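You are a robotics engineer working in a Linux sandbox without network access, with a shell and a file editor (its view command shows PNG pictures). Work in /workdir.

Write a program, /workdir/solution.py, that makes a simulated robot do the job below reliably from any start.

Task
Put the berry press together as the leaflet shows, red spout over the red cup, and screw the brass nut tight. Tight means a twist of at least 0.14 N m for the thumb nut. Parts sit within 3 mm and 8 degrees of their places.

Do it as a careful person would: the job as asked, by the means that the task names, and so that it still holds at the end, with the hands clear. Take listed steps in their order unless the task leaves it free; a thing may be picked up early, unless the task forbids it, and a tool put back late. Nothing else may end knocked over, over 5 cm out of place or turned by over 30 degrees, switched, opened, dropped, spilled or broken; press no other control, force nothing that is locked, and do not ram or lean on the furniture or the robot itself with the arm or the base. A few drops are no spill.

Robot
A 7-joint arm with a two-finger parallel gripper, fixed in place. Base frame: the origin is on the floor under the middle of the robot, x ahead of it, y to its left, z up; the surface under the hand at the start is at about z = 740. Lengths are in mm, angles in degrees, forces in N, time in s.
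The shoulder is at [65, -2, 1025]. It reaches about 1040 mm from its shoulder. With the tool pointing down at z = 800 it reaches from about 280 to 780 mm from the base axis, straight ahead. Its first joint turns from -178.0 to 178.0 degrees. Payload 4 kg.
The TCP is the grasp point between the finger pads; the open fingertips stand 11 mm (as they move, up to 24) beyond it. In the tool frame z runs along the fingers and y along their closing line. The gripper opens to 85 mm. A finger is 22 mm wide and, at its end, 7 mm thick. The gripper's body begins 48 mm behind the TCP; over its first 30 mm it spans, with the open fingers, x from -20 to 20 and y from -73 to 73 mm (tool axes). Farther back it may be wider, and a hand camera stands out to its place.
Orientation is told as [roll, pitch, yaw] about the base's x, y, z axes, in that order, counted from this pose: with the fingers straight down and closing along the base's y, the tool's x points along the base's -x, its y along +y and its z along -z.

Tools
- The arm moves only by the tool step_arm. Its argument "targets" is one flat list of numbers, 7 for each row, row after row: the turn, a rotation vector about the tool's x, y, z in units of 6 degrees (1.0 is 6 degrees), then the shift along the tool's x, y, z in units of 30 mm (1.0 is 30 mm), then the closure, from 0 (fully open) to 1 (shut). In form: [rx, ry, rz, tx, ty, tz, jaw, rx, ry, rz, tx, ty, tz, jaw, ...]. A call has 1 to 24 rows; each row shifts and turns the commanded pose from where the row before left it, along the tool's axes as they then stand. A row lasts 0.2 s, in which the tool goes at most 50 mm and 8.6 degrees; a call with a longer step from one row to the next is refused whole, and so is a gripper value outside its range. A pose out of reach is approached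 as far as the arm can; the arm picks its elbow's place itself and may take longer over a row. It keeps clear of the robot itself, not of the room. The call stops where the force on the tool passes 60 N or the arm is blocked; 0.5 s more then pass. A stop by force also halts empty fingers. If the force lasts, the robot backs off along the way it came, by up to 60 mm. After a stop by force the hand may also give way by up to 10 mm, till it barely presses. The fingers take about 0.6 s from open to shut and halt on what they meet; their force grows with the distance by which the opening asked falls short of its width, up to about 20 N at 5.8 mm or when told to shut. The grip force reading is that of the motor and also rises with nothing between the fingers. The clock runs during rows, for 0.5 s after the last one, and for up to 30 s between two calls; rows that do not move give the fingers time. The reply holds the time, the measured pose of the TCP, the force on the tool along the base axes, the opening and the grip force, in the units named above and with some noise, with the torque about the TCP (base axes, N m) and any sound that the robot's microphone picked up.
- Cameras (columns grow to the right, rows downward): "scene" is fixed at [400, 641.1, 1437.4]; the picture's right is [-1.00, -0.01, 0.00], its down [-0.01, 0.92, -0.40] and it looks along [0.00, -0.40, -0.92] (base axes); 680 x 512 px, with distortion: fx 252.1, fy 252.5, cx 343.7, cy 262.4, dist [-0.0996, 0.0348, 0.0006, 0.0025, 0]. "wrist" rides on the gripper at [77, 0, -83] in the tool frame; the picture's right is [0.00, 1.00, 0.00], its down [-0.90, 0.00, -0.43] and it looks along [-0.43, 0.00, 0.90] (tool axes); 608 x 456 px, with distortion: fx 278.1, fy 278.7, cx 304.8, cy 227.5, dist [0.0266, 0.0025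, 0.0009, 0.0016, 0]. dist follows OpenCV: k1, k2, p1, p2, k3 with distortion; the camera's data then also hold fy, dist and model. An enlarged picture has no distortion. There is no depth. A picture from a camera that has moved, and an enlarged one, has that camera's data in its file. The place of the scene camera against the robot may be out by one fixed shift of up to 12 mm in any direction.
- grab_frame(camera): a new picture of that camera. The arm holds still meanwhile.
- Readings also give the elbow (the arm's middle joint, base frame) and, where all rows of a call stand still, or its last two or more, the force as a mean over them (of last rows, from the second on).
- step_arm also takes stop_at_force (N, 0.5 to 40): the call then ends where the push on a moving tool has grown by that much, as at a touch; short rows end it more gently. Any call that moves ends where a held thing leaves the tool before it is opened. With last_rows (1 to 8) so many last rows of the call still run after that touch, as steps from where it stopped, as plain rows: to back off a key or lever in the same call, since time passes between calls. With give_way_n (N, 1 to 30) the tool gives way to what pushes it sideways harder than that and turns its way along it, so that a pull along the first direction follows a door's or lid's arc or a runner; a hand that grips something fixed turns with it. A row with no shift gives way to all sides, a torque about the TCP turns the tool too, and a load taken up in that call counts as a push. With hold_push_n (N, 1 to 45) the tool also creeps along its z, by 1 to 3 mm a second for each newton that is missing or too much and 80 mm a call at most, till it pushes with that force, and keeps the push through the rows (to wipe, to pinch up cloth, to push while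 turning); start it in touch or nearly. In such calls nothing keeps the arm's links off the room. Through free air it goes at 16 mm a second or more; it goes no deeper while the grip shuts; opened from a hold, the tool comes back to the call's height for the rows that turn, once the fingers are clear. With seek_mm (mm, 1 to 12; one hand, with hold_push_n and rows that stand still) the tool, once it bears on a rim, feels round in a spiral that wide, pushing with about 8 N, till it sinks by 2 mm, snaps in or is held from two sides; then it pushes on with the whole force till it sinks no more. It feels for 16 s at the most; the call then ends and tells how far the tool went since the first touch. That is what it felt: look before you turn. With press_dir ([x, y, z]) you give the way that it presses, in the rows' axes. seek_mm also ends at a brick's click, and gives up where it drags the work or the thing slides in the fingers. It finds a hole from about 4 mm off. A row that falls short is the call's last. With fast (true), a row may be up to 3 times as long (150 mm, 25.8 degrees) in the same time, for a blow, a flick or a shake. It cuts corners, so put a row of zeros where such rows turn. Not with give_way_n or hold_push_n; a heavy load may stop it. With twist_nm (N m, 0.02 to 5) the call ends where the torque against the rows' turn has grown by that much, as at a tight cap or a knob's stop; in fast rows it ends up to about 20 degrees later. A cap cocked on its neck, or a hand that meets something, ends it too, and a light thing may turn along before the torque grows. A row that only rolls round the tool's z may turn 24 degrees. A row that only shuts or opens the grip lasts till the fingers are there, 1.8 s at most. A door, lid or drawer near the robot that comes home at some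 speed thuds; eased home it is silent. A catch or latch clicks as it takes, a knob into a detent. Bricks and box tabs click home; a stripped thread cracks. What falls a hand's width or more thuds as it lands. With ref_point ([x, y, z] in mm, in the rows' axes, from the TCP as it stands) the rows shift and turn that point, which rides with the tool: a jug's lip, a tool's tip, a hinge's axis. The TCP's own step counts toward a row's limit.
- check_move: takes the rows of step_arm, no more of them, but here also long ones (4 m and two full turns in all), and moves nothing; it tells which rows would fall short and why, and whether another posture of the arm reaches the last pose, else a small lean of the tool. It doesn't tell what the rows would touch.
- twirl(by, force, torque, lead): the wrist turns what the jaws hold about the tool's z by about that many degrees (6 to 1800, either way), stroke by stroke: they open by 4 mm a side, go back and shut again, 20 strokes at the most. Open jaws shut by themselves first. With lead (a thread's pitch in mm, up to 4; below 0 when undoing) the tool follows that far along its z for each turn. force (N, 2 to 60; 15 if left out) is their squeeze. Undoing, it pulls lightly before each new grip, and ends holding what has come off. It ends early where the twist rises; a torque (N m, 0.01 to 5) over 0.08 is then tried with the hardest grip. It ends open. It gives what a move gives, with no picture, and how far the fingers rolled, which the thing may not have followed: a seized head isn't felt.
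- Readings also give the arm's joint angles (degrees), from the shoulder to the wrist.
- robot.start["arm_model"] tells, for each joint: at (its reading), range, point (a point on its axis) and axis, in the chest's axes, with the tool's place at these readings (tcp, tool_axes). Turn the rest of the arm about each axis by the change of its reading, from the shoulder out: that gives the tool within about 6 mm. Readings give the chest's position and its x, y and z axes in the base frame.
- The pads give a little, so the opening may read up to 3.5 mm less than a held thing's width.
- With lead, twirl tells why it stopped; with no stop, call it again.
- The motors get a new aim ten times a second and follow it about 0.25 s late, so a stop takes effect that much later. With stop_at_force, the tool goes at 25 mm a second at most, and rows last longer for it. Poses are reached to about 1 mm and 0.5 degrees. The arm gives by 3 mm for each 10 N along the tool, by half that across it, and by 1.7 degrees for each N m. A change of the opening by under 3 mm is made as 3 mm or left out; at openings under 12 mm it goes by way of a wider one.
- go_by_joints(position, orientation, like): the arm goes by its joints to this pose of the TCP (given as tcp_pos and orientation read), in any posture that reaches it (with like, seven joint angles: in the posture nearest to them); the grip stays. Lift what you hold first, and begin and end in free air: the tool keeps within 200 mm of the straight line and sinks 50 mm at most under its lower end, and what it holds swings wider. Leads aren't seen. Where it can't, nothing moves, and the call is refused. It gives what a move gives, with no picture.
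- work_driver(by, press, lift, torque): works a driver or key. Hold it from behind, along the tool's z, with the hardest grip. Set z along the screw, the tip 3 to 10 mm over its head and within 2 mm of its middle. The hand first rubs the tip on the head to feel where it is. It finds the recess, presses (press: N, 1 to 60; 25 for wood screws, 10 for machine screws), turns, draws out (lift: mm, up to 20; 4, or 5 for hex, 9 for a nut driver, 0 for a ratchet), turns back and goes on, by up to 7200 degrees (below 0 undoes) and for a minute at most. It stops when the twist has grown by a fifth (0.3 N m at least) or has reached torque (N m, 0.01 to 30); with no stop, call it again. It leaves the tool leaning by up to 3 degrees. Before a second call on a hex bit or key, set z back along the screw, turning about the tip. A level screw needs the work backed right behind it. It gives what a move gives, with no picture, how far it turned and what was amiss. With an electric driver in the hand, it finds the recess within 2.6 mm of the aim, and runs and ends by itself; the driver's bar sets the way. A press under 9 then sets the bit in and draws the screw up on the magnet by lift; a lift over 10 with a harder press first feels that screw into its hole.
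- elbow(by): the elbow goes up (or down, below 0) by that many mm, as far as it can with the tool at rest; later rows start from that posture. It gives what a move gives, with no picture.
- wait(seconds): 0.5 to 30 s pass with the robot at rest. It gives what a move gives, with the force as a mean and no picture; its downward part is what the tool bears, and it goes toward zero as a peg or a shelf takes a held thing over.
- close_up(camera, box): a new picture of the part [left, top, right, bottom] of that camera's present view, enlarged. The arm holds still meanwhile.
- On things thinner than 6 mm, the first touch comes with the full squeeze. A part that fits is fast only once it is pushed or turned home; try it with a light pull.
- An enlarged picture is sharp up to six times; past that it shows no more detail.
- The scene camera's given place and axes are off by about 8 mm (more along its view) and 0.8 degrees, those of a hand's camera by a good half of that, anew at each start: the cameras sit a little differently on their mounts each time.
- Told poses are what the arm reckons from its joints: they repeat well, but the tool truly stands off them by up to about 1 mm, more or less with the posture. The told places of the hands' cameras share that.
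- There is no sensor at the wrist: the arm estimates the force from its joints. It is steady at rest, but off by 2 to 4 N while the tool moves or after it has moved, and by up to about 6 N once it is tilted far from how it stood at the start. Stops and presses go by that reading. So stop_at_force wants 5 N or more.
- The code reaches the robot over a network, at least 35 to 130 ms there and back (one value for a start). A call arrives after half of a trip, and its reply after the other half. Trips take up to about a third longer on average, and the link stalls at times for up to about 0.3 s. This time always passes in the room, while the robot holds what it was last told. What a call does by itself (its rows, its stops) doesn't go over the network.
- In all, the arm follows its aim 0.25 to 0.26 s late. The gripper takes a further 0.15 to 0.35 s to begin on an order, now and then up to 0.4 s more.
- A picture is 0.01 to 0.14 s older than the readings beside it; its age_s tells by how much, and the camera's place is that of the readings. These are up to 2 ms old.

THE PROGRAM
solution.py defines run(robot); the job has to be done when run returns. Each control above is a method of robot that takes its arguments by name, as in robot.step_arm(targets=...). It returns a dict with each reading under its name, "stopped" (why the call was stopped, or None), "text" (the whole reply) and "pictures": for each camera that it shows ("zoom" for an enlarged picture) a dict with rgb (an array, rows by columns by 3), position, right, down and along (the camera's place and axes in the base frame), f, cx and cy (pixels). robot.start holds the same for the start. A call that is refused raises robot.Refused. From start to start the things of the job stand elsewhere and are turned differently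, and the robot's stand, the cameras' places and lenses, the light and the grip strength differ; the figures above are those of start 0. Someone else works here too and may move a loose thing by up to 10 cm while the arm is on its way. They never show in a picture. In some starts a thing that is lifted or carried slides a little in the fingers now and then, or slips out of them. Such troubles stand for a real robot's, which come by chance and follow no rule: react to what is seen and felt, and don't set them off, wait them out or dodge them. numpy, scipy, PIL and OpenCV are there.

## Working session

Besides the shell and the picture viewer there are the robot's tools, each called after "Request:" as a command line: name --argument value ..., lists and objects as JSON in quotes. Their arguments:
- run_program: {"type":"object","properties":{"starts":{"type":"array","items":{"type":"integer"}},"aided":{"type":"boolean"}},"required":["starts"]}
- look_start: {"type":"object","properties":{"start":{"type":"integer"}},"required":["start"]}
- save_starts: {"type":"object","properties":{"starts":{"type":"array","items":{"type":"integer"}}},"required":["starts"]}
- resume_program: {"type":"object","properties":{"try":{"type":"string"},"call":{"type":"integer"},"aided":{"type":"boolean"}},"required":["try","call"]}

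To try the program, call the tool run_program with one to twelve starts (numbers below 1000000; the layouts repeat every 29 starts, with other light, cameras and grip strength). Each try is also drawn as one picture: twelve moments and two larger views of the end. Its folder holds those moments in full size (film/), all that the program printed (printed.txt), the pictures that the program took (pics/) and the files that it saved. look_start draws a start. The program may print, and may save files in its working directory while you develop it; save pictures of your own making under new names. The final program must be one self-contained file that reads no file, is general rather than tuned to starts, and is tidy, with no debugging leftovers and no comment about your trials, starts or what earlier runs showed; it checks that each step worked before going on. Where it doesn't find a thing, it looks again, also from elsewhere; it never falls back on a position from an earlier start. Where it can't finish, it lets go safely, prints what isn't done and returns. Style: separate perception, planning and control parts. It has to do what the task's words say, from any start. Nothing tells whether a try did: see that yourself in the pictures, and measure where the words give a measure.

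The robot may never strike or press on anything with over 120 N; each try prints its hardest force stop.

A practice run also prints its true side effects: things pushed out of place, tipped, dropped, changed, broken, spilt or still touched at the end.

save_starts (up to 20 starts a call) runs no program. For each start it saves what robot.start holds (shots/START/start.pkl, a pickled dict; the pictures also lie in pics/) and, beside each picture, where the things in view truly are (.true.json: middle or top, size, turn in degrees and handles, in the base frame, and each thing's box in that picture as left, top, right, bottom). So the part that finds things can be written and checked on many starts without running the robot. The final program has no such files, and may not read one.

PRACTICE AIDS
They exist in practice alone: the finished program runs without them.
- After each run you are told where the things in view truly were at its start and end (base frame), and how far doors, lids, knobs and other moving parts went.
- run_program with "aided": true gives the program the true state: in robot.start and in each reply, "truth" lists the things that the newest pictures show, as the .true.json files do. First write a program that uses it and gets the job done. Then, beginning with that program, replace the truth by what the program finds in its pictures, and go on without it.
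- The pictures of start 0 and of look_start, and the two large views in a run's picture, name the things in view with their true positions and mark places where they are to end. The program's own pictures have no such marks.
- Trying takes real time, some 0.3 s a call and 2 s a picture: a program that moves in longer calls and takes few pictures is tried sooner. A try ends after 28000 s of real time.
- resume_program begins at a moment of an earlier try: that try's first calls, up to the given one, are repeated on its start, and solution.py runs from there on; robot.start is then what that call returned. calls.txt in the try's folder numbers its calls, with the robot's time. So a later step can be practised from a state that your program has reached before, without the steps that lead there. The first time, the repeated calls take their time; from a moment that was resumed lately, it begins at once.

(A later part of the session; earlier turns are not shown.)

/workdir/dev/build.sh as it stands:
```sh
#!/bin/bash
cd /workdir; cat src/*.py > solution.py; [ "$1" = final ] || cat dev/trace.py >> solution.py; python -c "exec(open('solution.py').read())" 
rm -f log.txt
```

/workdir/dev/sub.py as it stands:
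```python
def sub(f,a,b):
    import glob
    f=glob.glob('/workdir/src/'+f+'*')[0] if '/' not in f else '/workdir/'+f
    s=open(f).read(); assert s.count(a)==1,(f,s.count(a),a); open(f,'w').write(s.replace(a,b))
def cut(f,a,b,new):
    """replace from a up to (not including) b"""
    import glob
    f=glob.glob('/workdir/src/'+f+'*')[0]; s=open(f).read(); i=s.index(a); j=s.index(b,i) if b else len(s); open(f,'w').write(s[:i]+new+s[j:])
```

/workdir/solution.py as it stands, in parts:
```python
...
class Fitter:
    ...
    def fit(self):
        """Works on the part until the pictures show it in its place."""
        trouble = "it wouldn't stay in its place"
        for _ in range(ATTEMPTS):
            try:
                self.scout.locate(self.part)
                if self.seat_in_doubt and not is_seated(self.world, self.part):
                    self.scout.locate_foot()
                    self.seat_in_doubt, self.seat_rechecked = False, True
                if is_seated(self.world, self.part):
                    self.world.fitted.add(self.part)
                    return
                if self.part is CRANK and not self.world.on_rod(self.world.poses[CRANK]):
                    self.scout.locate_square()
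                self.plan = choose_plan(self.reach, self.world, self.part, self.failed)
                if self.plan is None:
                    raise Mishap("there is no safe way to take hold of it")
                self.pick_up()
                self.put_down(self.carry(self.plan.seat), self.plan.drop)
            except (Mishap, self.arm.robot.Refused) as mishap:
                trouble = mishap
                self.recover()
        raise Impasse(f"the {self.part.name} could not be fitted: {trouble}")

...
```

```bash
cd /workdir && cat src/00_head.py src/17_parts.py src/60_arm.py src/70_scout.py
```

```text
"""Assembles the berry press in the leaflet's order and tightens its thumb nut.

The file has five parts: geometry (frames and the shapes of the parts), perception (finding and
measuring the parts in pictures), planning (reach, clearance, choice of grips), control (moving
the arm and the gripper) and the job itself. Lengths are in mm, angles in degrees.
"""
import itertools
from contextlib import suppress
from copy import copy
from dataclasses import dataclass, replace
from functools import cache, cached_property

import cv2
import numpy as np
from scipy import ndimage
from scipy.optimize import least_squares
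from scipy.spatial import ConvexHull, cKDTree
from scipy.spatial.transform import Rotation

# ======================================================================================
# Geometry
# ======================================================================================

X, Y, Z = np.eye(3)
TOOL_DOWN = np.diag([-1.0, 1.0, -1.0])
OVERTURN = np.diag([-1.0, 1.0, -1.0, 1.0])


def unit(v):
    return v / np.maximum(np.linalg.norm(v, axis=-1, keepdims=True), 1e-9)


def wrap(angle, period=360.0):
    return (angle + period / 2) % period - period / 2


def frame(position=(0, 0, 0), axes=None):
    pose = np.eye(4)
    pose[:3, 3] = position
    if axes is not None:
        pose[:3, :3] = axes
    return pose


def shift(x=0.0, y=0.0, z=0.0):
    return frame((x, y, z))


def turn(axis, angle):
    return frame(axes=Rotation.from_rotvec(np.asarray(axis, float) * angle, degrees=True).as_matrix())


def twist(vector):
    """The pose for three shifts followed by a rotation vector."""
    return frame(vector[:3], Rotation.from_rotvec(vector[3:], degrees=True).as_matrix())


def untwist(pose):
    return np.r_[pose[:3, 3], Rotation.from_matrix(pose[:3, :3]).as_rotvec(degrees=True)]


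def inverse(pose):
    return frame(-pose[:3, :3].T @ pose[:3, 3], pose[:3, :3].T)


def apply(pose, points):
    return np.asarray(points, float) @ pose[:3, :3].T + pose[:3, 3]


def bearing(vector):
    return float(np.degrees(np.arctan2(vector[1], vector[0])))


def heading(angle):
    return np.array([np.cos(np.radians(angle)), np.sin(np.radians(angle)), 0.0])


def angle_between(a, b):
    return float(np.degrees(np.arccos(np.clip(unit(a) @ unit(b), -1, 1))))


def tilt(pose):
    return angle_between(pose[:3, 2], Z)


def aligned(pose, direction, pivot=(0, 0, 0)):
    """The pose turned the least about its own point `pivot` so that its z is `direction`."""
    axis = unit(np.cross(pose[:3, 2], direction))
    centre = frame(apply(pose, pivot))
    return centre @ turn(axis, angle_between(pose[:3, 2], direction)) @ inverse(centre) @ pose


def between(a, b, share):
    rotation = untwist(inverse(a) @ b)[3:]
    return frame(a[:3, 3] + share * (b[:3, 3] - a[:3, 3]), (a @ turn(rotation, share))[:3, :3])


def separation(a, b):
    """Distance and angle between two poses."""
    step = untwist(inverse(a) @ b)
    return float(np.linalg.norm(step[:3])), float(np.linalg.norm(step[3:]))



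def tool_pose(reading):
    spin = Rotation.from_euler("xyz", reading["orientation"], degrees=True)
    return frame(reading["tcp_pos"], spin.as_matrix() @ TOOL_DOWN)


class Part:
    """A kind of thing: its shape, the ways it can rest on the table, and how clearly its edges show."""

    def __init__(self, name, mesh, is_round, lies=(), clarity=1.0):
        self.name, self.mesh, self.is_round, self.clarity = name, mesh, is_round, clarity
        self.points, self.point_faces = mesh.scatter(3.0)
        self.middle = (self.points.min(axis=0) + self.points.max(axis=0)) / 2
        self.radius = np.linalg.norm(self.points - self.middle, axis=1).max()
        self.rests = []
        for lie in (np.eye(4), *lies):
            lie = lie @ frame(-self.middle)
            lie = shift(z=-apply(lie, self.points)[:, 2].min()) @ lie
            yaws = [0] if is_round and abs(lie[2, 2]) > 0.99 else range(0, 360, 15)
            self.rests += [turn(Z, yaw) @ lie for yaw in yaws]

    def distance(self, pose, other):
        return float(np.linalg.norm(apply(pose, self.middle) - apply(other, self.middle)))

    def is_turned_alike(self, pose, other):
        return (angle_between(pose[:3, 2], other[:3, 2]) if self.is_round else separation(pose, other)[1]) < 25


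FOOT = Part("foot", foot_shape(), False)
BOARD = Part("drying board", board_shape(), False)
PULP_CUP = Part("pulp cup", cup_shape(CREAM), True, [turn(Y, 87), OVERTURN], clarity=0.95)
JUICE_CUP = Part("juice cup", cup_shape(RED), True, [turn(Y, 87), OVERTURN])
BOWL = Part("bowl", bowl_shape(), False, [turn(X, 90), turn(X, -90), OVERTURN], clarity=0.9)
SIEVE = Part("sieve", sieve_shape(), True, [turn(Y, 61), turn(Y, 90), OVERTURN], clarity=0.95)
AUGER = Part("auger", auger_shape(), True, [turn(Y, 67), turn(Y, 109)])
HOPPER = Part("hopper", hopper_shape(), True, [turn(Y, 58), turn(Y, 88), OVERTURN])
CRANK = Part("crank", crank_shape(), False, [turn(X, 90), turn(X, -90), turn(Y, 159)])
NUT = Part("nut", nut_shape(), True, [turn(Y, 90), OVERTURN], clarity=1.1)
ROD = Part("rod", rod_shape(ROD_TOP - 25), True)
SQUARE = Part("auger's square", square_shape(), False)
CUPS = (PULP_CUP, JUICE_CUP)


# ======================================================================================
# Control
# ======================================================================================

class Mishap(Exception):
    """A step went wrong in a way that another attempt may mend."""


class Impasse(Exception):
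    """The job can't be taken any further."""


class Arm:
    """Moves the tool and the jaws, keeping track of the commanded pose `aim`."""

    def __init__(self, robot):
        self.robot, self.reading = robot, robot.start
        self.reach = Kinematics(robot.start)
        self.aim = self.tool
        self.closure = 0.0

    @property
    def tool(self):
        return tool_pose(self.reading)

    @property
    def opening(self):
        return self.reading["grip_width"]

    @property
    def joints(self):
        return np.array(self.reading["joint angles"], float)

    def rows(self, poses, pace):
        """The rows that lead through the poses, `pace` mm at a time, each with the pose it ends at."""
        steps, last = [], self.aim
        for pose in poses:
            distance, angle = separation(last, pose)
            count = int(max(distance / pace, angle / 8.4)) + 1
            legs = [between(last, pose, k / count) for k in range(count + 1)]
            for a, b in zip(legs, legs[1:]):
                step = untwist(inverse(a) @ b)
                steps.append((np.r_[step[3:] / 6, step[:3] / 30, self.closure].tolist(), b))
            last = pose
        return steps

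    def follow(self, poses, pace=45.0, **options):
        """Goes through the poses; tells whether it came to the last one without a stop."""
        steps = self.rows(poses, pace)
        for first in range(0, len(steps), 24):
            rows, ends = zip(*steps[first:first + 24])
            self.reading = self.robot.step_arm(targets=sum(rows, []), **options)
            if self.reading["stopped"] or "out of reach" in self.reading["text"]:
                self.aim = self.tool
                return False
            self.aim = ends[-1]
        return True

    def settle(self):
        """Corrects the drift of `aim`, with the tool at rest in free air."""
        distance, angle = separation(self.aim, self.tool)
        self.aim = between(self.aim, self.tool, 0.9 if distance > 1.5 or angle > 0.8 else 0.35)

    def go(self, poses, pace=45.0):
        """Goes through free air along straight lines and comes to rest at the last pose."""
        if not self.follow([*poses, poses[-1], poses[-1]], pace):
            raise Mishap(f"the arm stopped short: {self.reading['stopped'] or 'out of reach'}")
        self.settle()

    def swing(self, goal, split=True):
        """Goes by the joints into the plain posture at the goal, in two legs if the tool would sink far on the way."""
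        like, level = self.reach.posture(goal), min(self.aim[2, 3], goal[2, 3])
        if like is None:
            raise Mishap("the arm can't reach there")
        lowest = min(self.reach.swing(self.joints, like), key=lambda pose: pose[2, 3])
        if split and lowest[2, 3] < level - 32 and self.reach.posture(self.reach.overhead(lowest, level)) is not None:
            self.swing(self.reach.overhead(lowest, level), split=False)
        angles = Rotation.from_matrix(goal[:3, :3] @ TOOL_DOWN).as_euler("xyz", degrees=True)
        try:
            self.reading = self.robot.go_by_joints(position=goal[:3, 3].tolist(), orientation=angles.tolist(), like=like.tolist())
        except self.robot.Refused:
            self.go([self.reach.overhead(pose, level) for pose in self.reach.swing(self.joints, like)[3:-1:3]] + [goal])
            return
        self.aim = self.tool
        if self.reading["stopped"]:
            raise Mishap(f"the arm stopped short: {self.reading['stopped']}")

    def transit(self, up, over, goal, opening=None):
        """Rises to `up`, sets the jaws there, swings to `over` and comes down to the goal."""
        if separation(self.aim, up)[0] > 5:
            self.go([up])
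        if opening is not None and abs(opening - self.opening) > 2:
            self.jaws(opening)
        self.swing(over)
        self.go([goal])

    def feel(self, goal, force=8.0):
        """Goes gently towards the goal; tells whether it got there. A true touch stops it twice at one place."""
        for attempt in range(6):
            start, way = self.aim, (goal - self.aim)[:3, 3]
            if self.follow([goal], 10, stop_at_force=force):
                return True
            if "row's line" in (self.reading["stopped"] or ""):
                share = np.clip((self.tool - start)[:3, 3] @ way / (way @ way + 1e-6), -1, 1)
                self.aim = frame(start[:3, 3] + share * way, self.tool[:3, :3])
            if attempt and separation(start, self.aim)[0] < 1.5:
                break
        return False

    def jaws(self, opening):
        self.closure = float(np.clip(1 - opening / 85, 0, 1))
        self.reading = self.robot.step_arm(targets=[0.0] * 6 + [self.closure])

    def meets_twist(self, torque):
        """Turns what the jaws hold a little; tells whether it resisted with that torque."""
        self.reading = self.robot.twirl(by=30, force=15, torque=torque, lead=THREAD_PITCH)
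        self.aim = self.tool
        return "rose to the torque" in (self.reading["stopped"] or "")


class Eyes:
    """Takes pictures with the hand camera."""

    def __init__(self, arm):
        self.arm, self.mount = arm, np.eye(4)
        self.lens = View(arm.robot.start["pictures"]["wrist"], self.mount)
        self.camera = inverse(arm.tool) @ self.lens.told

    def look(self, points=None, screens=()):
        """The present view, enlarged round the points if there are any."""
        if points is None:
            picture = self.arm.robot.grab_frame(camera="wrist")["pictures"]["wrist"]
        else:
            picture = self.arm.robot.close_up(camera="wrist", box=self.box_round(points))["pictures"]["zoom"]
        view = View(picture, self.mount)
        view.screens = [hand_shape(min(self.arm.opening + 1, 85))[0].at(self.tool_at(view)), *screens]
        return view

    def tool_at(self, view):
        """The tool's pose at the moment of a view; after a move the arm still creeps a little."""
        return view.told @ inverse(self.camera)

    def box_round(self, points):
        size = self.lens.size
        pixels = np.clip(self.lens.project(points, self.arm.tool @ self.camera @ self.mount), 0, size)
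        low, high = pixels.min(axis=0), pixels.max(axis=0)
        half = size / 2 * np.clip(np.max((high - low + 24) / size), 1 / 6, 1)
        centre = np.clip((low + high) / 2, half, size - half)
        return np.r_[centre - half, centre + half].astype(int).tolist()


# ======================================================================================
# The job
# ======================================================================================

class Scout:
    """Moves the camera about to find and measure things, and keeps the world up to date."""

    STATIONS = ((32, 690, 40, 18), (18, 600, -75, 35), (0, 700, 0, 14), (-18, 560, 75, 35),
                (-30, 640, -45, 15), (-33, 420, 15, 30), (0, 420, 0, 30), (33, 470, 0, 30))

    def __init__(self, arm, world):
        self.arm, self.reach, self.world, self.eyes = arm, arm.reach, world, Eyes(arm)
        self.sightings, self.confirmed = {}, set()

    def travel(self, goal, opening=85):
        """Takes the empty hand up, round and down to the goal."""
        up, over = (self.reach.overhead(pose, self.world.travel_level) for pose in (self.arm.aim, goal))
        self.arm.transit(up, over, goal, opening)

    def tour(self, stations):
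        """Pauses at each of the stations that the arm can get to."""
        for station in stations:
            with suppress(Mishap):
                self.travel(self.reach.overhead(station, 0))
                yield station

    def wide_views(self, stations):
        return (self.eyes.look() for _ in self.tour(stations))

    def find_foot(self):
        """A rough pose of the press's foot, from a pan across the table."""
        level, start, fits = self.world.travel_level + 20, self.reach.bearing(self.arm.tool), []
        stations = [self.reach.polar(np.clip(start + aside, -110, 110), 480, level) @ hand(0, 30) for aside in (0, 45, -45, -90, 90)]
        for view in self.wide_views(stations):
            centre = self.reach.polar(self.reach.bearing(view.pose), 650, self.world.table)[:3, 3]
            fits += detect(FOOT, Volume([view], centre, 420), [view])
            if any(fit.quality > LIKELY for fit in fits):
                break
        if not fits:
            raise Impasse("the press's foot is nowhere to be seen")
        return best_of(fits).pose

    def survey(self, foot):
        """Looks at the table round the foot from all sides and notes the loose parts and what else stands there."""
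        middle, world = self.reach.bearing(foot), self.world
        views = list(self.wide_views(self.reach.polar(middle + aside, radius, world.travel_level) @ hand(facing, lean)
                                     for aside, radius, facing, lean in self.STATIONS))
        if len(views) < 3:
            raise Impasse("the arm can't move over the table")
        if not world.poses:
            self.eyes.mount[:] = calibrate(views, self.eyes.camera)
        centre = self.reach.polar(middle, self.reach.radius(foot) - 80, world.table)[:3, 3]
        volume = Volume(views, centre, 520)
        for part in (FOOT, BOARD, *PLACES):
            if part not in world.fitted:
                self.sightings[part] = fits = detect(part, volume, views)
                best, rival = ([fit.quality for fit in fits] + [0, 0])[:2]
                if best > (LIKELY if part is BOARD else 0):
                    world.note(part, fits[0].pose)
                self.confirmed = self.confirmed | {part} if best > max(rival + 0.15, LIKELY) else self.confirmed - {part}
        world.poses.setdefault(FOOT, foot)
        clutter = carve(views, [part.mesh.at(pose) for part, pose in world.poses.items()], centre, 520)
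        world.clutter = clutter[np.any(np.abs(apply(inverse(world.poses[FOOT]), clutter)[:, :2]) > (160, 90), axis=1)]

    def close_view(self, part, pose, margin=6.0):
        outline = apply(pose, part.middle + (part.points - part.middle) * (1 + margin / part.radius))
        return self.eyes.look(outline, self.world.meshes(pose, part))

    def close_views(self, part, pose, stations):
        """Enlarged pictures, from the next two stations, of the place where a part is expected."""
        views = [self.close_view(part, pose, 15) for _ in itertools.islice(self.tour(stations), 2)]
        if not views:
            raise Mishap(f"the camera can't get a view of the {part.name}")
        return views

    def guesses(self, part):
        """Where the part may be: its last known pose, then what wider and wider searches turn up."""
        if part in self.world.poses:
            last = self.world.poses[part]
            yield last
            ground = at_height(last, self.world.table)
            views = list(itertools.islice(self.wide_views(viewpoints(self.reach, self.world, part, ground)), 3))
            yield from [fit.pose for fit in detect(part, Volume(views, ground[:3, 3], 240), views)[:2] if fit.quality > 0.3]
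        self.survey(self.world.poses[FOOT])
        yield from [fit.pose for fit in self.sightings[part][:4]]

    def inspect(self, part, guess, enough):
        """The best fit of the part near the guess; one that is fair but not good `enough` is checked from two more sides."""
        stations, doubt = viewpoints(self.reach, self.world, part, guess), self.world.doubts(part)
        views = self.close_views(part, guess, stations)
        fit = identify(part, guess, views, doubt)
        if DOUBTFUL < fit.quality < enough:
            fit = identify(part, fit.pose, views + self.close_views(part, fit.pose, stations), doubt)
        return fit

    def locate(self, part):
        """Finds the part and measures its pose.

        Away from a confirmed place a look-alike is likelier, so more proof is asked; but a part that has
        no such place yet must be on the table, and then the best of the passable fits is taken."""
        world, fits = self.world, []
        world.fitted.discard(part)
        last = world.poses[part] if part in self.confirmed else None
        for guess in self.guesses(part):
            is_near = last is not None and part.distance(guess, last) < 130
            with suppress(Mishap):
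                fit = self.inspect(part, guess, FAIR if is_near else SURE)
                if fit.quality > (PASSABLE if is_near else GOOD):
                    break
                fits.append(fit)
        else:
            if last is not None or not fits or best_of(fits).quality < PASSABLE:
                raise Impasse(f"the {part.name} is nowhere to be seen")
            fit = best_of(fits)
        if part not in world.poses or part.distance(fit.pose, world.poses[part]) > 25:
            world.clear(apply(fit.pose, part.points))
        world.note(part, fit.pose)
        self.confirmed.add(part)

    def locate_foot(self):
        """Measures the foot; if it has been moved, what stands on it went along, but the cups need a new look."""
        world, before = self.world, self.world.poses[FOOT]
        self.locate(FOOT)
        world.table, move = world.poses[FOOT][2, 3], world.poses[FOOT] @ inverse(before)
        world.poses.update({part: move @ world.poses[part] for part in world.fitted})
        world.fitted.add(FOOT)
        if separation(before, world.poses[FOOT])[0] > 4:
            world.fitted -= set(CUPS)

    def locate_square(self):
        """Measures how the square end of the fitted auger is turned."""
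        auger = self.world.poses[AUGER]
        views = self.close_views(SQUARE, auger, viewpoints(self.reach, self.world, SQUARE, auger))
        fit = max((measure(SQUARE, auger @ turn(Z, yaw), views, 1.0, spin=6) for yaw in range(0, 90, 15)), key=lambda fit: fit.score)
        self.world.poses[AUGER] = frame(place_of(self.world, AUGER)[:3, 3]) @ turn(Z, bearing(fit.pose[:3, 0]))
```

```bash
cd /workdir && cat src/42_plan.py src/44_seats.py
```

```text
TRAVEL_HEIGHT = 330.0
BACK_OFF = 70.0
ATTEMPTS = 10
RELEASE_PLAY = 7.0
DROPS = (0, 4, 8, 14, 24, 36)
ALL_ROUND = range(0, 360, 15)
SPINS = np.array([turn(Z, yaw) for yaw in ALL_ROUND])


class World:
    """Where the things stand; `clutter` holds points on the unknown ones, `sites` points known to be on the table."""

    def __init__(self, table):
        self.table = table
        self.poses, self.fitted, self.clutter, self.sites = {}, set(), np.zeros((0, 3)), []

    def note(self, part, pose):
        """Records a measured pose. What seems nearly on the table is on it, and no loose part reaches into it."""
        height = apply(pose, part.points)[:, 2].min() - self.table
        rests = abs(height) < 4 or (height < 0 and part is not FOOT)
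        self.poses[part] = shift(z=-height * rests) @ pose
        self.sites += list(apply(pose, rectangle(128, 62, 0) if part is FOOT else [part.middle])[:, :2])

    def clear(self, points):
        """Forgets the clutter over and under the points of a thing that has become known."""
        self.clutter = self.clutter[cKDTree(points[:, :2]).query(self.clutter[:, :2])[0] > 8]

    @property
    def travel_level(self):
        return self.table + TRAVEL_HEIGHT

    def meshes(self, near, *without):
        return [part.mesh.at(pose) for part, pose in self.poses.items()
                if part not in without and np.linalg.norm((pose - near)[:2, 3]) < 260]

    def space(self, without, clutter_height=np.inf):
        clouds = [apply(pose, part.points) for part, pose in self.poses.items() if part is not without]
        return Space(np.vstack(clouds + [self.clutter[self.clutter[:, 2] < self.table + clutter_height]]), self.table)

    def doubts(self, part):
        """A function that tells how unlikely it is for the part to stay in a pose: it neither floats nor balances."""
        space, slopes = self.space(part, clutter_height=18), np.array([tilt(rest) for rest in part.rests])

        def doubt(pose):
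            points = apply(pose, part.points)
            balances = np.abs(slopes - tilt(pose)).min() > 12 and space.distance(points) > 6
            return max(space.gap(points) - 4, 0) / 30 + 0.12 * balances
        return doubt

    def on_rod(self, pose):
        local = inverse(self.poses[FOOT]) @ pose
        return np.linalg.norm(local[:2, 3]) < 8 and local[2, 3] < ROD_TOP + 2 and tilt(local) < 30

    def rise(self, pose, goal):
        """How far a part has to be lifted straight up on its way to the goal."""
        if not self.on_rod(pose):
            return 50.0
        return 8.0 if self.on_rod(goal) else self.table + ROD_TOP + 10 - pose[2, 3]


class Space:
    """Measures how far points are from the table and from a cloud of obstacles."""

    AMPLE = 14.0

    def __init__(self, cloud, table):
        self.tree, self.table, self.ceiling = cKDTree(cloud), table, cloud[:, 2].max() + self.AMPLE

    def distance(self, points):
        distances = self.tree.query(points[points[:, 2] < self.ceiling], distance_upper_bound=self.AMPLE)[0]
        return distances.min(initial=self.AMPLE)

    def gap(self, points):
        return min(self.distance(points), points[:, 2].min() - self.table)

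    def clearance(self, points):
        """Like `gap`, but the table, whose height is well known, may be come nearer to."""
        return min(self.distance(points), 2.5 * (points[:, 2].min() - self.table))


@cache
def hand_points(opening):
    gripper, camera = hand_shape(opening)
    fine, coarse = gripper.scatter(3.5)[0], (gripper + camera).scatter(9.0)[0]
    return np.vstack([fine[fine[:, 2] > -25], coarse[coarse[:, 2] <= -25]])


@cache
def hand_corners(opening):
    points = hand_points(opening)
    return points[ConvexHull(points).vertices]


@dataclass(eq=False)
class Grip:
    """The tool's pose in the part's frame, the width it holds, and how far the jaws open on each side.

    `way` is the direction, in the tool's frame, from which the hand comes and in which it leaves.
    A `makeshift` grip is good enough only for laying the part anew on the table."""
    tool: np.ndarray
    width: float
    play: float
    way: np.ndarray
    cost: float
    makeshift: bool = False

    def backed(self, tool, distance):
        return tool @ frame(distance * self.way)


def grips(points, width, depth, leans, plays=(10, 5), side=0, from_above=False, cost=0):
    """Grips whose fingertips go `depth` past a point; the first lean and play are preferred."""
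    found = []
    for point, lean, play in itertools.product(points, leans, plays):
        tool = frame(point) @ hand(0, lean, -side * np.sign(point[1])) @ shift(z=depth - fingertip_reach(width))
        found.append(Grip(tool, width, play, tool[2, :3] if from_above else -Z,
                          cost + min(abs(lean - leans[0]) / 10, 7) + (plays[0] - play) / 2))
    return found


def wall_grips(inner, outer, rim, depth, leans):
    """Pinches on a round wall, centred on as much of the leaning pads as lies under its rim."""
    found = []
    for lean in leans:
        slope = np.radians(abs(lean))
        front, back = 11 * np.cos(slope), -11 / np.cos(slope) - depth * np.tan(slope)
        chord = np.sqrt(inner ** 2 - (front - back) ** 2 / 4)
        points = [(-np.sign(lean) * (front + back) / 2, side * (chord + outer) / 2, rim - depth) for side in (1, -1)]
        found += grips(points, round(outer - chord), 0, (lean,), (9,), from_above=True, cost=abs(lean - leans[0]) / 10)
    return found


def corner_grips(width, depth, leans, play):
    """Grips across a low collar, in which only the lowest corners of the leaning pads go `depth` past its top."""
    return [replace(grip, tool=grip.tool @ shift(11 * np.sign(lean))) for lean in leans
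            for grip in grips([(0, 0, -depth)], width, 0, (lean,), (play,), cost=abs(lean - leans[0]) / 10)]


def placed(found, yaws=(0,), base=np.eye(4)):
    """Copies of grips, turned about the z of the frame `base`."""
    return [replace(grip, tool=base @ turn(Z, yaw) @ grip.tool) for grip in found for yaw in yaws]


def makeshifts(found):
    return [replace(grip, cost=grip.cost + 12, makeshift=True) for grip in found]


def end_grips(length, radius):
    """Grips from end to end, down to `radius`, with which a part that lies on its side can be turned round."""
    return makeshifts(placed(grips([(0, 0, radius)], length, 0, (0,), (7,)), (0, 180), shift(z=length / 2) @ turn(X, -90)))


CUP_GRIPS = grips([(0, 0, 46)], 55.5, 10, (20, 5, 35, 50, 70, 90)) + grips([(0, 0, 30)], 54, 8, range(-180, 180, 15), cost=3)
GRIPS = {
    PULP_CUP: CUP_GRIPS,
    JUICE_CUP: CUP_GRIPS,
    BOWL: placed(wall_grips(43.8, 46.2, 66, 16, (40, 30, 50, 20, -30, -45)), ALL_ROUND)
    + placed(wall_grips(41, 46, 0, 3, (45, 35, -35, -45)), ALL_ROUND, OVERTURN)
    + placed(end_grips(66.4, 30), (0, 25, -25, 180, 205, 155)),
    SIEVE: wall_grips(39.6, 42.1, 68, 13, (40, 30, 50, 20, 5, -15, -30, -45))
    + placed(corner_grips(41.5, 6, (0, 25, 40, -25), 11), base=OVERTURN) + end_grips(68, 9),
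    AUGER: grips([(0, 0, 80)], 22, 9, (25, 10, 40, 55, 70, 82, 95, 110, 130, -20, -45, -70, -90, -110), (12, 6))
    + grips([(0, 0, 40)], 56, 6, range(-150, 180, 20), (9,), cost=10),
    HOPPER: grips([(0, 55, 30.6), (0, -55, 30.6)], 4, 17, (0, 15, -15), (9,), side=37)
    + placed(corner_grips(76.5, 5, (40, 50, 25, 0, -25, 65), 4), base=OVERTURN),
    CRANK: placed(grips([(0, 0, 10)], 26, 5.5, (0, 10, -10)) + grips([(0, 0, 11)], 26, 4.5, (20, -20, 30, -30), cost=2), (0, 180))
    + placed(grips([(0, 0, 12)], 26, 3, (0, 10, 20, -10, -20), cost=3), (90, 270))
    + makeshifts(placed(grips([(0, 0, -3)], 26, 3, (0, 20, -20)), (0, 180), OVERTURN)
                 + placed(grips([(0, 0, 0)], 5, 4, (0, 25, -25)), (0, 180), shift(40, 0, 2.5) @ turn(X, 90))
                 + placed(grips([(0, 0, 0)], 5, 4, (0, 25, -25)), (0, 180), shift(40, 0, 2.5) @ turn(X, -90))
                 + placed(grips([(0, 0, 32)], 23.6, 4, (50, 65, 35, 80, 10, -35, -50, -65), (10,)), range(0, 360, 90), shift(84.7))),
    NUT: grips([(0, 0, 11.5)], 29, 5, (8, 0, 18, -15)) + grips([(0, 0, 12.5)], 29, 4, (30, 45, 60, 75, -30, -45), cost=2.5)
    + grips([(0, 0, 11)], 29, 3, (90, 110, 130, 180, -60, -75), cost=3) + grips([(0, 0, 9.5)], 29, 1.5, (-150, -142, 142), cost=4),
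}


@cache
def usable_grips(part):
    """The grips in which the open hand comes in clear of the part itself."""
    space = Space(part.points, -np.inf)
    return [grip for grip in GRIPS[part] if all(
        space.distance(apply(grip.backed(grip.tool, back), hand_points(grip.width + 2 * grip.play))) > 2 for back in (0, 15))]


@dataclass(eq=False)
class Seat:
    """A place to put a part. The way down begins `entry` above it and may catch at the heights `gates`;
    the part may be let go from as high as `fall`."""
    pose: np.ndarray
    entry: float
    gates: tuple = ()
    cost: float = 0.0
    fall: float = np.inf


@dataclass(eq=False)
class Plan:
    """A way to move a part: `held` is its pose in the tool's frame, `drop` its height at release."""
    cost: float
    grip: Grip
    held: np.ndarray
    seat: Seat
    drop: float


def cheapest(costs, limit, surcharge):
    """The least total under the limit of a cost and its dear-to-reckon surcharge, and its index or None."""
    best = None
    for index in np.argsort(costs):
        if costs[index] >= limit:
            break
        total = costs[index] + surcharge(index)
        if total < limit:
            best, limit = index, total
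    return limit, best


def likeness(tools, others):
    """A cost for each tool pose that grows with the number of `others` near it."""
    return sum(4 * (np.linalg.norm((tools - other)[:, :3, 3], axis=1) < 150)
               * (np.linalg.norm((tools - other)[:, :3, :3], axis=(1, 2)) < 0.5) for other in others)


class Planner:
    """Chooses a grip that suits both the place where a part is and the place where it goes.

    It heeds clutter up to `clutter_height`, and lets the part fall by `fall` at most, a little more along the rod."""

    def __init__(self, reach, world, part, clutter_height=np.inf, fall=14):
        self.reach, self.world, self.part, self.fall = reach, world, part, fall
        self.space = world.space(part, clutter_height)
        self.known = {}

    def hazard(self, tool, grip, play, rise):
        """The cost of coming to the tool pose with open jaws and of rising from it with shut ones."""
        key = (grip.width, play, round(rise), *tool[:3].round(1).ravel())
            self.known[key] = self.weigh_hazard(tool, grip, play, rise)

    def weigh_hazard(self, tool, grip, play, rise):
        opened, shut = hand_points(grip.width + 2 * play), hand_points(grip.width)
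        gap = min(self.space.clearance(apply(tool, points)) for points in (opened, shut))
        posture = self.reach.posture(tool) if gap >= 3 else None
        if posture is None:
            return np.inf
        back = grip.backed(tool, BACK_OFF)
        above = self.reach.overhead(back, self.world.travel_level)
        way_in = [between(above, back, k / 6) for k in range(6)] + [between(back, tool, share) for share in (0, 0.3, 0.6, 0.8)]
        way_up = [shift(z=z) @ tool for z in np.arange(12, rise + 28, 20)]
        gap = min([gap] + [self.space.clearance(apply(pose, opened)) for pose in way_in]
                  + [self.space.clearance(apply(pose, shut)) for pose in way_up[:-1]])
        if gap < 3 or self.reach.track([*way_in, tool, *way_up]) is None:
            return np.inf
        return max(11 - gap, 0) ** 2 / 8 + self.reach.cramp(posture)

    def alike(self, pose):
        """The poses that the part can't be told from."""
        return pose @ SPINS if self.part.is_round else pose[None]

    def strain(self, tools, grip):
        """The arm's strain at many tool poses; infinite where the hand would be in the table."""
        lowest = (tools[:, 2, :3] @ hand_corners(grip.width).T).min(axis=1) + tools[:, 2, 3]
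        return np.where(lowest > self.world.table + 1, self.reach.strain(tools), np.inf)

    def best_take(self, pose, grip, rise, failed, limit):
        """The cost and the tool's pose of the best way to take the part with this grip."""
        tools = self.alike(pose) @ grip.tool
        cost, index = cheapest(self.strain(tools, grip) + likeness(tools, failed), limit,
                               lambda index: self.hazard(tools[index], grip, grip.play, rise))
        return cost, None if index is None else tools[index]

    def releases(self, seats):
        """All the poses in which the part may be let go over the seats, their costs, and the seat and drop of each."""
        found = [(shift(z=drop) @ pose, seat.cost + drop / 1.5, (seat, drop)) for drop, seat in itertools.product(DROPS, seats)
                 if drop <= min(seat.fall, self.fall + (10 if seat.gates else 0))
                 for pose in self.alike(seat.pose)]
        poses, costs, targets = zip(*found)
        return np.array(poses), np.array(costs), targets

    def best_put(self, releases, grip, held, failed=(), limit=np.inf, suits=lambda seat: True, start=None):
        """The best plan under the cost `limit` for putting down a part that is `held` like this, or None.

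        A part that stays on the rod has to get there straight from the tool's pose `start`."""
        def surcharge(index):
            (seat, drop), tool = targets[index], tools[index]
            lies_on_finger = abs(tool[2, 1]) > 0.8
            if lies_on_finger or (grip.makeshift and seat.gates) or not suits(seat):
                return np.inf
            if start is not None and self.reach.track([between(start, tool, k / 6) for k in range(7)]) is None:
                return np.inf
            return self.hazard(tool, grip, RELEASE_PLAY, seat.entry - drop)

        poses, costs, targets = releases
        tools = poses @ inverse(held)
        turning = 0 if start is None else 4 * np.linalg.norm((tools - start)[:, :3, :3], axis=(1, 2)) ** 2
        cost, index = cheapest(self.strain(tools, grip) + likeness(tools, failed) + turning + costs, limit, surcharge)
        if index is None:
            return None
        seat, drop = targets[index]
        return Plan(cost, grip, held, replace(seat, pose=shift(z=-drop) @ poses[index]), drop)

    def transfers(self, pose, seats, failed=(), **options):
        """Better and better plans from the pose to one of the seats, unlike the `failed` tool poses."""
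        if not seats:
            return
        least, releases, rise = np.inf, self.releases(seats), self.world.rise(pose, seats[0].pose)
        slides = self.world.on_rod(pose) and self.world.on_rod(seats[0].pose)
        for grip in sorted(usable_grips(self.part), key=lambda grip: grip.cost):
            cost, tool = self.best_take(pose, grip, rise, failed, least - grip.cost - releases[1].min())
            if tool is not None:
                plan = self.best_put(releases, grip, inverse(tool) @ pose, failed, least - grip.cost - cost,
                                     start=tool if slides else None, **options)
                if plan:
                    least = grip.cost + cost + plan.cost
                    yield plan

    def route(self, start, joints, goal, load):
        """The lowest poses over start and goal between which the arm swings the `load` points clear of all else."""
        for height in range(70, 320, 30):
            up, over = (self.reach.overhead(pose, self.world.table + height + pose[2, 3] - apply(pose, load)[:, 2].min())
                        for pose in (start, goal))
            postures = self.reach.track([between(start, up, k / 6) for k in range(7)], joints), self.reach.posture(over)
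            if all(posture is not None for posture in postures) and all(
                    self.space.clearance(apply(shift(z=-sag) @ pose, load)) >= Space.AMPLE
                    for pose in self.reach.swing(*postures) for sag in (0, 8)):
                break
        return up, over


PLACES = {PULP_CUP: (-RING_X, 0, 16), JUICE_CUP: (RING_X, 0, 16), BOWL: (0, 0, 84), SIEVE: (0, 0, 100),
          AUGER: (0, 0, 104), HOPPER: (0, 0, 161), CRANK: (0, 0, 198), NUT: (0, 0, 222)}
GATES = {PULP_CUP: [20], JUICE_CUP: [20], BOWL: [ROD_TOP - 12, 90], SIEVE: [ROD_TOP], AUGER: [ROD_TOP],
         HOPPER: [198, 168], CRANK: [212], NUT: [ROD_TOP]}
NUT_HOME, THREAD_PITCH = 214.5, 1.25


def place_of(world, part):
    return world.poses[FOOT] @ frame(PLACES[part])


def is_seated(world, part):
    error = inverse(place_of(world, part)) @ world.poses[part]
    low = NUT_HOME - PLACES[NUT][2] - 4 if part is NUT else -6
    turned = abs(bearing(error[:3, 0])) if part is BOWL else 0
    return np.linalg.norm(error[:2, 3]) < 3.3 and low < error[2, 3] < 3.5 and max(tilt(error), turned) < 7


def seats_for(world, part):
    """The ways in which the part goes into its place; the crank has four."""
    place, height = place_of(world, part), PLACES[part][2]
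    entry = 30 if part in CUPS else ROD_TOP + 12 - height
    if world.on_rod(world.poses[part]):
        entry = (world.poses[part] - place)[2, 3] + 8
    gates = tuple(gate - height for gate in GATES[part] if gate - height < entry)
    yaws = wrap(bearing((inverse(place) @ world.poses[AUGER])[:3, 0]) + np.arange(0, 360, 90)) if part is CRANK else [0]
    fall = 4 if part is CRANK else max(gates)  # the crank cants and jams unless it is well on the square
    return [Seat(place @ turn(Z, yaw), entry, gates, abs(yaw) / 60, fall) for yaw in yaws]


def roomy_spots(world, space):
    """A few spots on the table, among the known sites, that are far from other things and from where it may end."""
    hull = ConvexHull(world.sites)
    grid = np.array(list(itertools.product(*(np.arange(low, high, 15) for low, high in zip(hull.min_bound, hull.max_bound)))))
    inside = -np.max(grid @ hull.equations[:, :2].T + hull.equations[:, 2], axis=1)
    grid = np.c_[grid, np.full(len(grid), world.table + 15)][inside > 0]
    room, spots = np.minimum(space.tree.query(grid)[0], 60 + inside[inside > 0]), []
    for index in np.argsort(-room):
        if len(spots) < 5 and all(np.linalg.norm(grid[index] - spot) > 70 for spot, _ in spots):
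            spots.append((grid[index], room[index]))
    return spots


def table_seats(world, part):
    """Free places on the table where the part can rest on its way; upright, roomy and rightly turned ones are cheap."""
    space, place, now, seats = world.space(part), place_of(world, part), world.poses[part], []
    for (spot, room), rest in itertools.product(roomy_spots(world, space), part.rests[::2]):
        pose = frame((*spot[:2], world.table)) @ rest
        if space.distance(apply(pose, part.points)) > 10 and not (part.distance(pose, now) < 40 and part.is_turned_alike(pose, now)):
            askew = 0 if part.is_round else angle_between(pose[:3, 0], place[:3, 0])
            seats.append(Seat(pose, 40, cost=tilt(pose) / 5 + askew / 12 + max(120 - room, 0) / 15))
    return seats


def choose_plan(reach, world, part, failed):
    """A direct plan if there is one, else one that shifts the part to a pose on the table from which it can go on.

    Letting it fall onto the table, where it may roll away, and brushing past doubtful clutter are last resorts."""
    pose, places, rests = world.poses[part], seats_for(world, part), table_seats(world, part)

    def more_upright(than):
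        return [rest for rest in rests if tilt(rest.pose) < tilt(than) - 20]

    @cache
    def leads_on(planner, seat):
        return any(planner.transfers(seat.pose, places + more_upright(seat.pose)))

    for fall, clutter_height in ((4, np.inf), (14, np.inf), (36, 0)):
        planner = Planner(reach, world, part, clutter_height, fall)
        for seats in (places, more_upright(pose), rests):
            plans = list(planner.transfers(pose, seats, failed, suits=lambda seat: seat.gates or leads_on(planner, seat)))
            if plans:
                return plans[-1]
    return None


def viewpoint(point, facing, lean, z):
    """The tool's pose at the height z from which its camera looks at the point, past the fingers."""
    tool = hand(facing, lean)
    eye, sight = apply(tool, CAMERA), (tool @ turn(Y, -13.5))[:3, 2]
    return frame(point - eye - sight * (point[2] - z - eye[2]) / sight[2]) @ tool


def viewpoints(reach, world, part, pose):
    """Tool poses at the travel level that show a part, each from a side well different from those before."""
    middle, points = apply(pose, part.middle), apply(pose, part.points[::len(part.points) // 60 + 1])
    screens, space, rated, sights = world.meshes(pose, part), Space(world.clutter, -np.inf), [], []
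    for facing, lean in itertools.product(range(-90, 91, 30), (0, 20, 32, 44)):
        tool = viewpoint(middle, reach.bearing(pose) + facing, lean, world.travel_level)
        eye, posture = apply(tool, CAMERA), reach.posture(tool) if reach.strain(tool) < np.inf else None
        if posture is not None:
            blocked = hidden(points, eye, screens).mean() + (space.distance(np.linspace(middle, eye, 25)[2:]) < 8)
            rated.append((reach.strain(tool) + reach.cramp(posture) + 8 * blocked + abs(lean - 38) / 20, tool, eye - middle))
    while rated:
        rated.sort(key=lambda option: option[0] + sum(max(38 - angle_between(option[2], other), 0) / 3 for other in sights))
        _, tool, sight = rated.pop(0)
        sights.append(sight)
        yield tool


def sighting_pose(reach, tool, screens, target):
    """A pose near `tool` from which the camera looks steeply at the target, past the `screens` that ride with it."""
    rated = []
    for radius, angle in itertools.product(range(0, 140, 15), range(0, 360, 20)):
        pose = frame(radius * heading(angle)) @ tool
        own = apply(inverse(pose), target + np.vstack([circle(16, 0, 12), circle(8, 0, 6)]))
        off_axis = angle_between(own.mean(axis=0) - CAMERA, turn(Y, -25.5)[:3, 2])
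        if off_axis < 32 and not hidden(own, CAMERA, screens).any():
            rated.append((angle_between(apply(pose, CAMERA) - target, Z) + radius / 10 + reach.strain(pose), pose))
    rated.sort(key=lambda option: option[0])
    return next((pose for _, pose in rated if reach.posture(pose) is not None), None)


STROKE = np.linspace(45, -45, 12)


def nut_hold(centre, facing, lean):
    return frame(centre) @ hand(facing, lean) @ shift(z=4 - fingertip_reach(29))


def screwing_stance(reach, world, centre):
    """The facing and the least lean with which the hand can make whole strokes round the nut."""
    planner, grip = Planner(reach, world, NUT, clutter_height=0), GRIPS[NUT][0]
    for lean, aside in itertools.product((0, 6, 12, 18, 24, 30), (0, -15, 15)):
        facing = reach.bearing(frame(centre)) + aside
        if all(planner.hazard(nut_hold(centre, facing + angle, lean), grip, RELEASE_PLAY, 10) < 6 for angle in STROKE[[0, 5, -1]]):
            return facing, lean
    return None
```

```bash
cd /workdir && python - <<'EOF'
exec(open('/workdir/dev/sub.py').read())
sub('80', """            self.world.fitted.add(self.part)
        elif self.seat_in_doubt:""", """            self.world.fitted.add(self.part)
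            self.seat_in_doubt = False
        elif self.seat_in_doubt:""")
EOF
dev/build.sh && wc -l solution.py && cat dev/trace.py | head -80; cat dev/l.sh dev/l2.sh
```

```text
2097 solution.py


# ---- development trace (not part of the final program) ----
import time as _time, json as _json, pickle as _pickle, traceback as _tb
_LOG=open('log.txt','w'); _S={'truth':{}, 'n':0,'arm':None}
_NAMES={'foot':'berry press foot','bowl':'press bowl','sieve':'cone sieve','crank':'berry press crank','nut':'thumb nut','rod':'berry press foot',"auger's square":'auger'}
def _log(*a):
    arm=_S['arm']; print(f"[{arm.reading['time'] if arm else 0:.0f}]",*a,file=_LOG,flush=True)
def _f(v,k=1): return '('+' '.join(f'{x:.{k}f}' for x in np.ravel(v))+')'
def _draw(part,pose,views,tag):
    ims=[]
    for v in views:
        im=v.rgb[...,::-1].copy(); p,w=visible_edges(part.mesh,pose,v,400)
        if len(p):
            for u in v.project(apply(pose,p)).round().astype(int): im[u[1]:u[1]+2,u[0]:u[0]+2]=(255,0,255)
        ims.append(im)
    _S['n']+=1; cv2.imwrite(f"o{_S['n']:03d}_{part.name.split()[0][:5]}_{tag}.jpg",np.hstack(ims)); return _S['n']
def _report(tag,part,pose,fit,views):
    t=_S['truth'].get(_NAMES.get(part.name,part.name)); e=''
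    if t and 'centre' in t:
        ref=apply(fit.pose,part.middle if part is not ROD and part is not SQUARE else (FOOT if part is ROD else AUGER).middle)
        e=f"err{_f(ref-np.array(t['centre']))} ttilt {t.get('tilt')} dyaw {wrap(bearing(fit.pose[:3,0])-t['yaw'],90 if part is SQUARE else 360):.1f}" 
    d=untwist(fit.pose@inverse(pose))[3:]
    _log(f"o{_draw(part,fit.pose,views,tag)} {tag} {part.name} s{fit.score:.2f} c{fit.colour:.2f} at{_f(fit.pose[:3,3])} tilt {tilt(fit.pose):.1f} moved{_f((fit.pose-pose)[:3,3])}{_f(d)}",e)
    _pickle.dump(dict(part=part.name,pose=pose,fit=fit.pose,views=[(v.index,v.tool,v.opening) for v in views],mount=views[0].mount,world={p.name:q for p,q in _S['world'].poses.items()},truth=t),open(f"o{_S['n']:03d}.pkl",'wb'))
def _wrap_fit(name,callers):
    inner=globals()[name]
    def outer(part,pose,views,*a,**k):
        fit=inner(part,pose,views,*a,**k); caller=_tb.extract_stack(limit=2)[0].name
        if callers is None or caller in callers: _report(caller,part,pose,fit,views if isinstance(views,list) else [views])
        return fit
    globals()[name]=outer
_wrap_fit('identify',None); _wrap_fit('follow_in_hand',None); _wrap_fit('measure',('locate_square',)); _wrap_fit('remeasure',None)
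def _after(cls,name,fn):
    inner=getattr(cls,name) if cls else globals()[name]
    def outer(*a,**k):
        r=inner(*a,**k); fn(r,*a,**k); return r
    if cls: setattr(cls,name,outer)
    else: globals()[name]=outer
def _looked(v,eyes,*a,**k):
    _S['pic']=_S.get('pic',0)+1; v.index,v.tool,v.opening=_S['pic'],eyes.arm.tool,eyes.arm.opening
    lag=separation(v.told,v.tool@eyes.camera)
    if lag[0]>1.3: _log('  crept',_f(lag))
def _followed(ok,arm,poses,*a,**k):
    r=arm.reading; d,an=separation(arm.tool,poses[-1])
    if not ok or d>2: _log('  follow',ok,k or '',f'off{_f((arm.tool-poses[-1])[:3,3])} {an:.1f}deg at',_f(r['tcp_pos'],0),'F',_f(r['ft_force']),'w',r['grip_width'],_f(r['joint angles'],0),'' if ok else (r['stopped'] or '')[:110],[l[:300] for l in r['text'].split('\n') if 'reach' in l or 'sound' in l or 'heard' in l])
    elif 'sound' in r['text'] or 'heard' in r['text']: _log('  sound',[l[:200] for l in r['text'].split('\n') if 'sound' in l or 'heard' in l])
def _planned(p,reach,world,part,failed):
    f=lambda T:f"{wrap(bearing(T[:3,0])-reach.bearing(T)):.0f}/{180-tilt(T):.0f}"
    _log('PLAN',part.name,None if p is None else f"c{p.cost:.1f} {f(world.poses[part]@inverse(p.held))}>{f(p.seat.pose@inverse(p.held))} d{p.drop} S{p.seat.cost:.0f} play{p.grip.play} seat{_f(p.seat.pose[:3,3])}")
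    _pickle.dump(({q.name:v for q,v in world.poses.items()},world.clutter,world.sites),open(f"w{_S['n']:03d}.pkl",'wb'))
_after(Eyes,'look',_looked); _after(Arm,'follow',_followed); _after(None,'choose_plan',_planned)
_after(Arm,'__init__',lambda r,a,robot:_S.update(arm=a)); _after(World,'__init__',lambda r,w,*a:_S.update(world=w))
_after(Arm,'jaws',lambda r,a,o:_log('  shut',a.opening) if o==0 and _tb.extract_stack(limit=4)[1].name!='screw_down' else None)
_after(Arm,'meets_twist',lambda r,a,t:_log('twist',t,r,a.reading.get('fingers rolled'),a.reading['stopped']))
_after(None,'calibrate',lambda r,*a:_log('mount',_f(untwist(r),2)))
_after(None,'detect',lambda r,p,vol,v,*a:_log('detect',p.name,len(v),[f'{f.quality:.2f}{_f(f.pose[:2,3],0)}' for f in r[:3]]))
def _mishap(self,*a):
    Exception.__init__(self,*a); _log('MISHAP',*a); _S.setdefault('mishaps',[]).append(str(a[0])[:40])
Mishap.__init__=_mishap
_run=run
class _Robot:
    def __init__(s,r): s.r=r
    def __getattr__(s,n):
        f=getattr(s.r,n)
        if n in ('elbow','go_by_joints'):
            def e(**k):
                a=_S['arm']; j=a.reading['joint angles']
                try: r=f(**k)
                except Exception as x: _log('  REFUSED',n,x,_f(j,0),_f(k.get('like',0),0)); raise
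                (n=='elbow' or r['stopped'] or np.abs(np.array(r['joint angles'])-k['like']).max()>20 or abs(j[2])>25 or abs(j[4])>110) and _log('  ',n,_f(j,0),'->',_f(r['joint angles'],0),_f(separation(a.tool,tool_pose(r))),round(r['time']-a.reading['time'],1),r['stopped'] or ''); return r
            return e
        if n not in ('grab_frame','close_up'): return f
        def g(**k):
            r=f(**k); _S['truth'].update({t['name']:t for t in r.get('truth') or []}); return r
        return g
def run(robot):
    robot=_Robot(robot)
    try: _run(robot)
    except Exception: _log(_tb.format_exc()); print(_tb.format_exc()[-600:])
#!/bin/bash
# l.sh run from to : compact log between robot times
awk -F'[][]' -v a=${2:-0} -v b=${3:-99999} '$2>=a && $2<=b' /workdir/runs/$1/log.txt | sed -E 's/ moved\([^)]*\)\([^)]*\)//; s/; the commanded pose is now the measured one//; s/([0-9]{3})\.[0-9]/\1/g; s/ dyaw.*//' | cut -c1-${W:-170}
#!/bin/bash
/workdir/dev/l.sh "$@" | grep -v "shut\|go_by_joints (\|follow True" | sed -E 's/ s([01]\.[0-9]+) c[01]\.[0-9]+/ \1/; s/\.[0-9]\b//g' | cut -c1-${W:-130}
```

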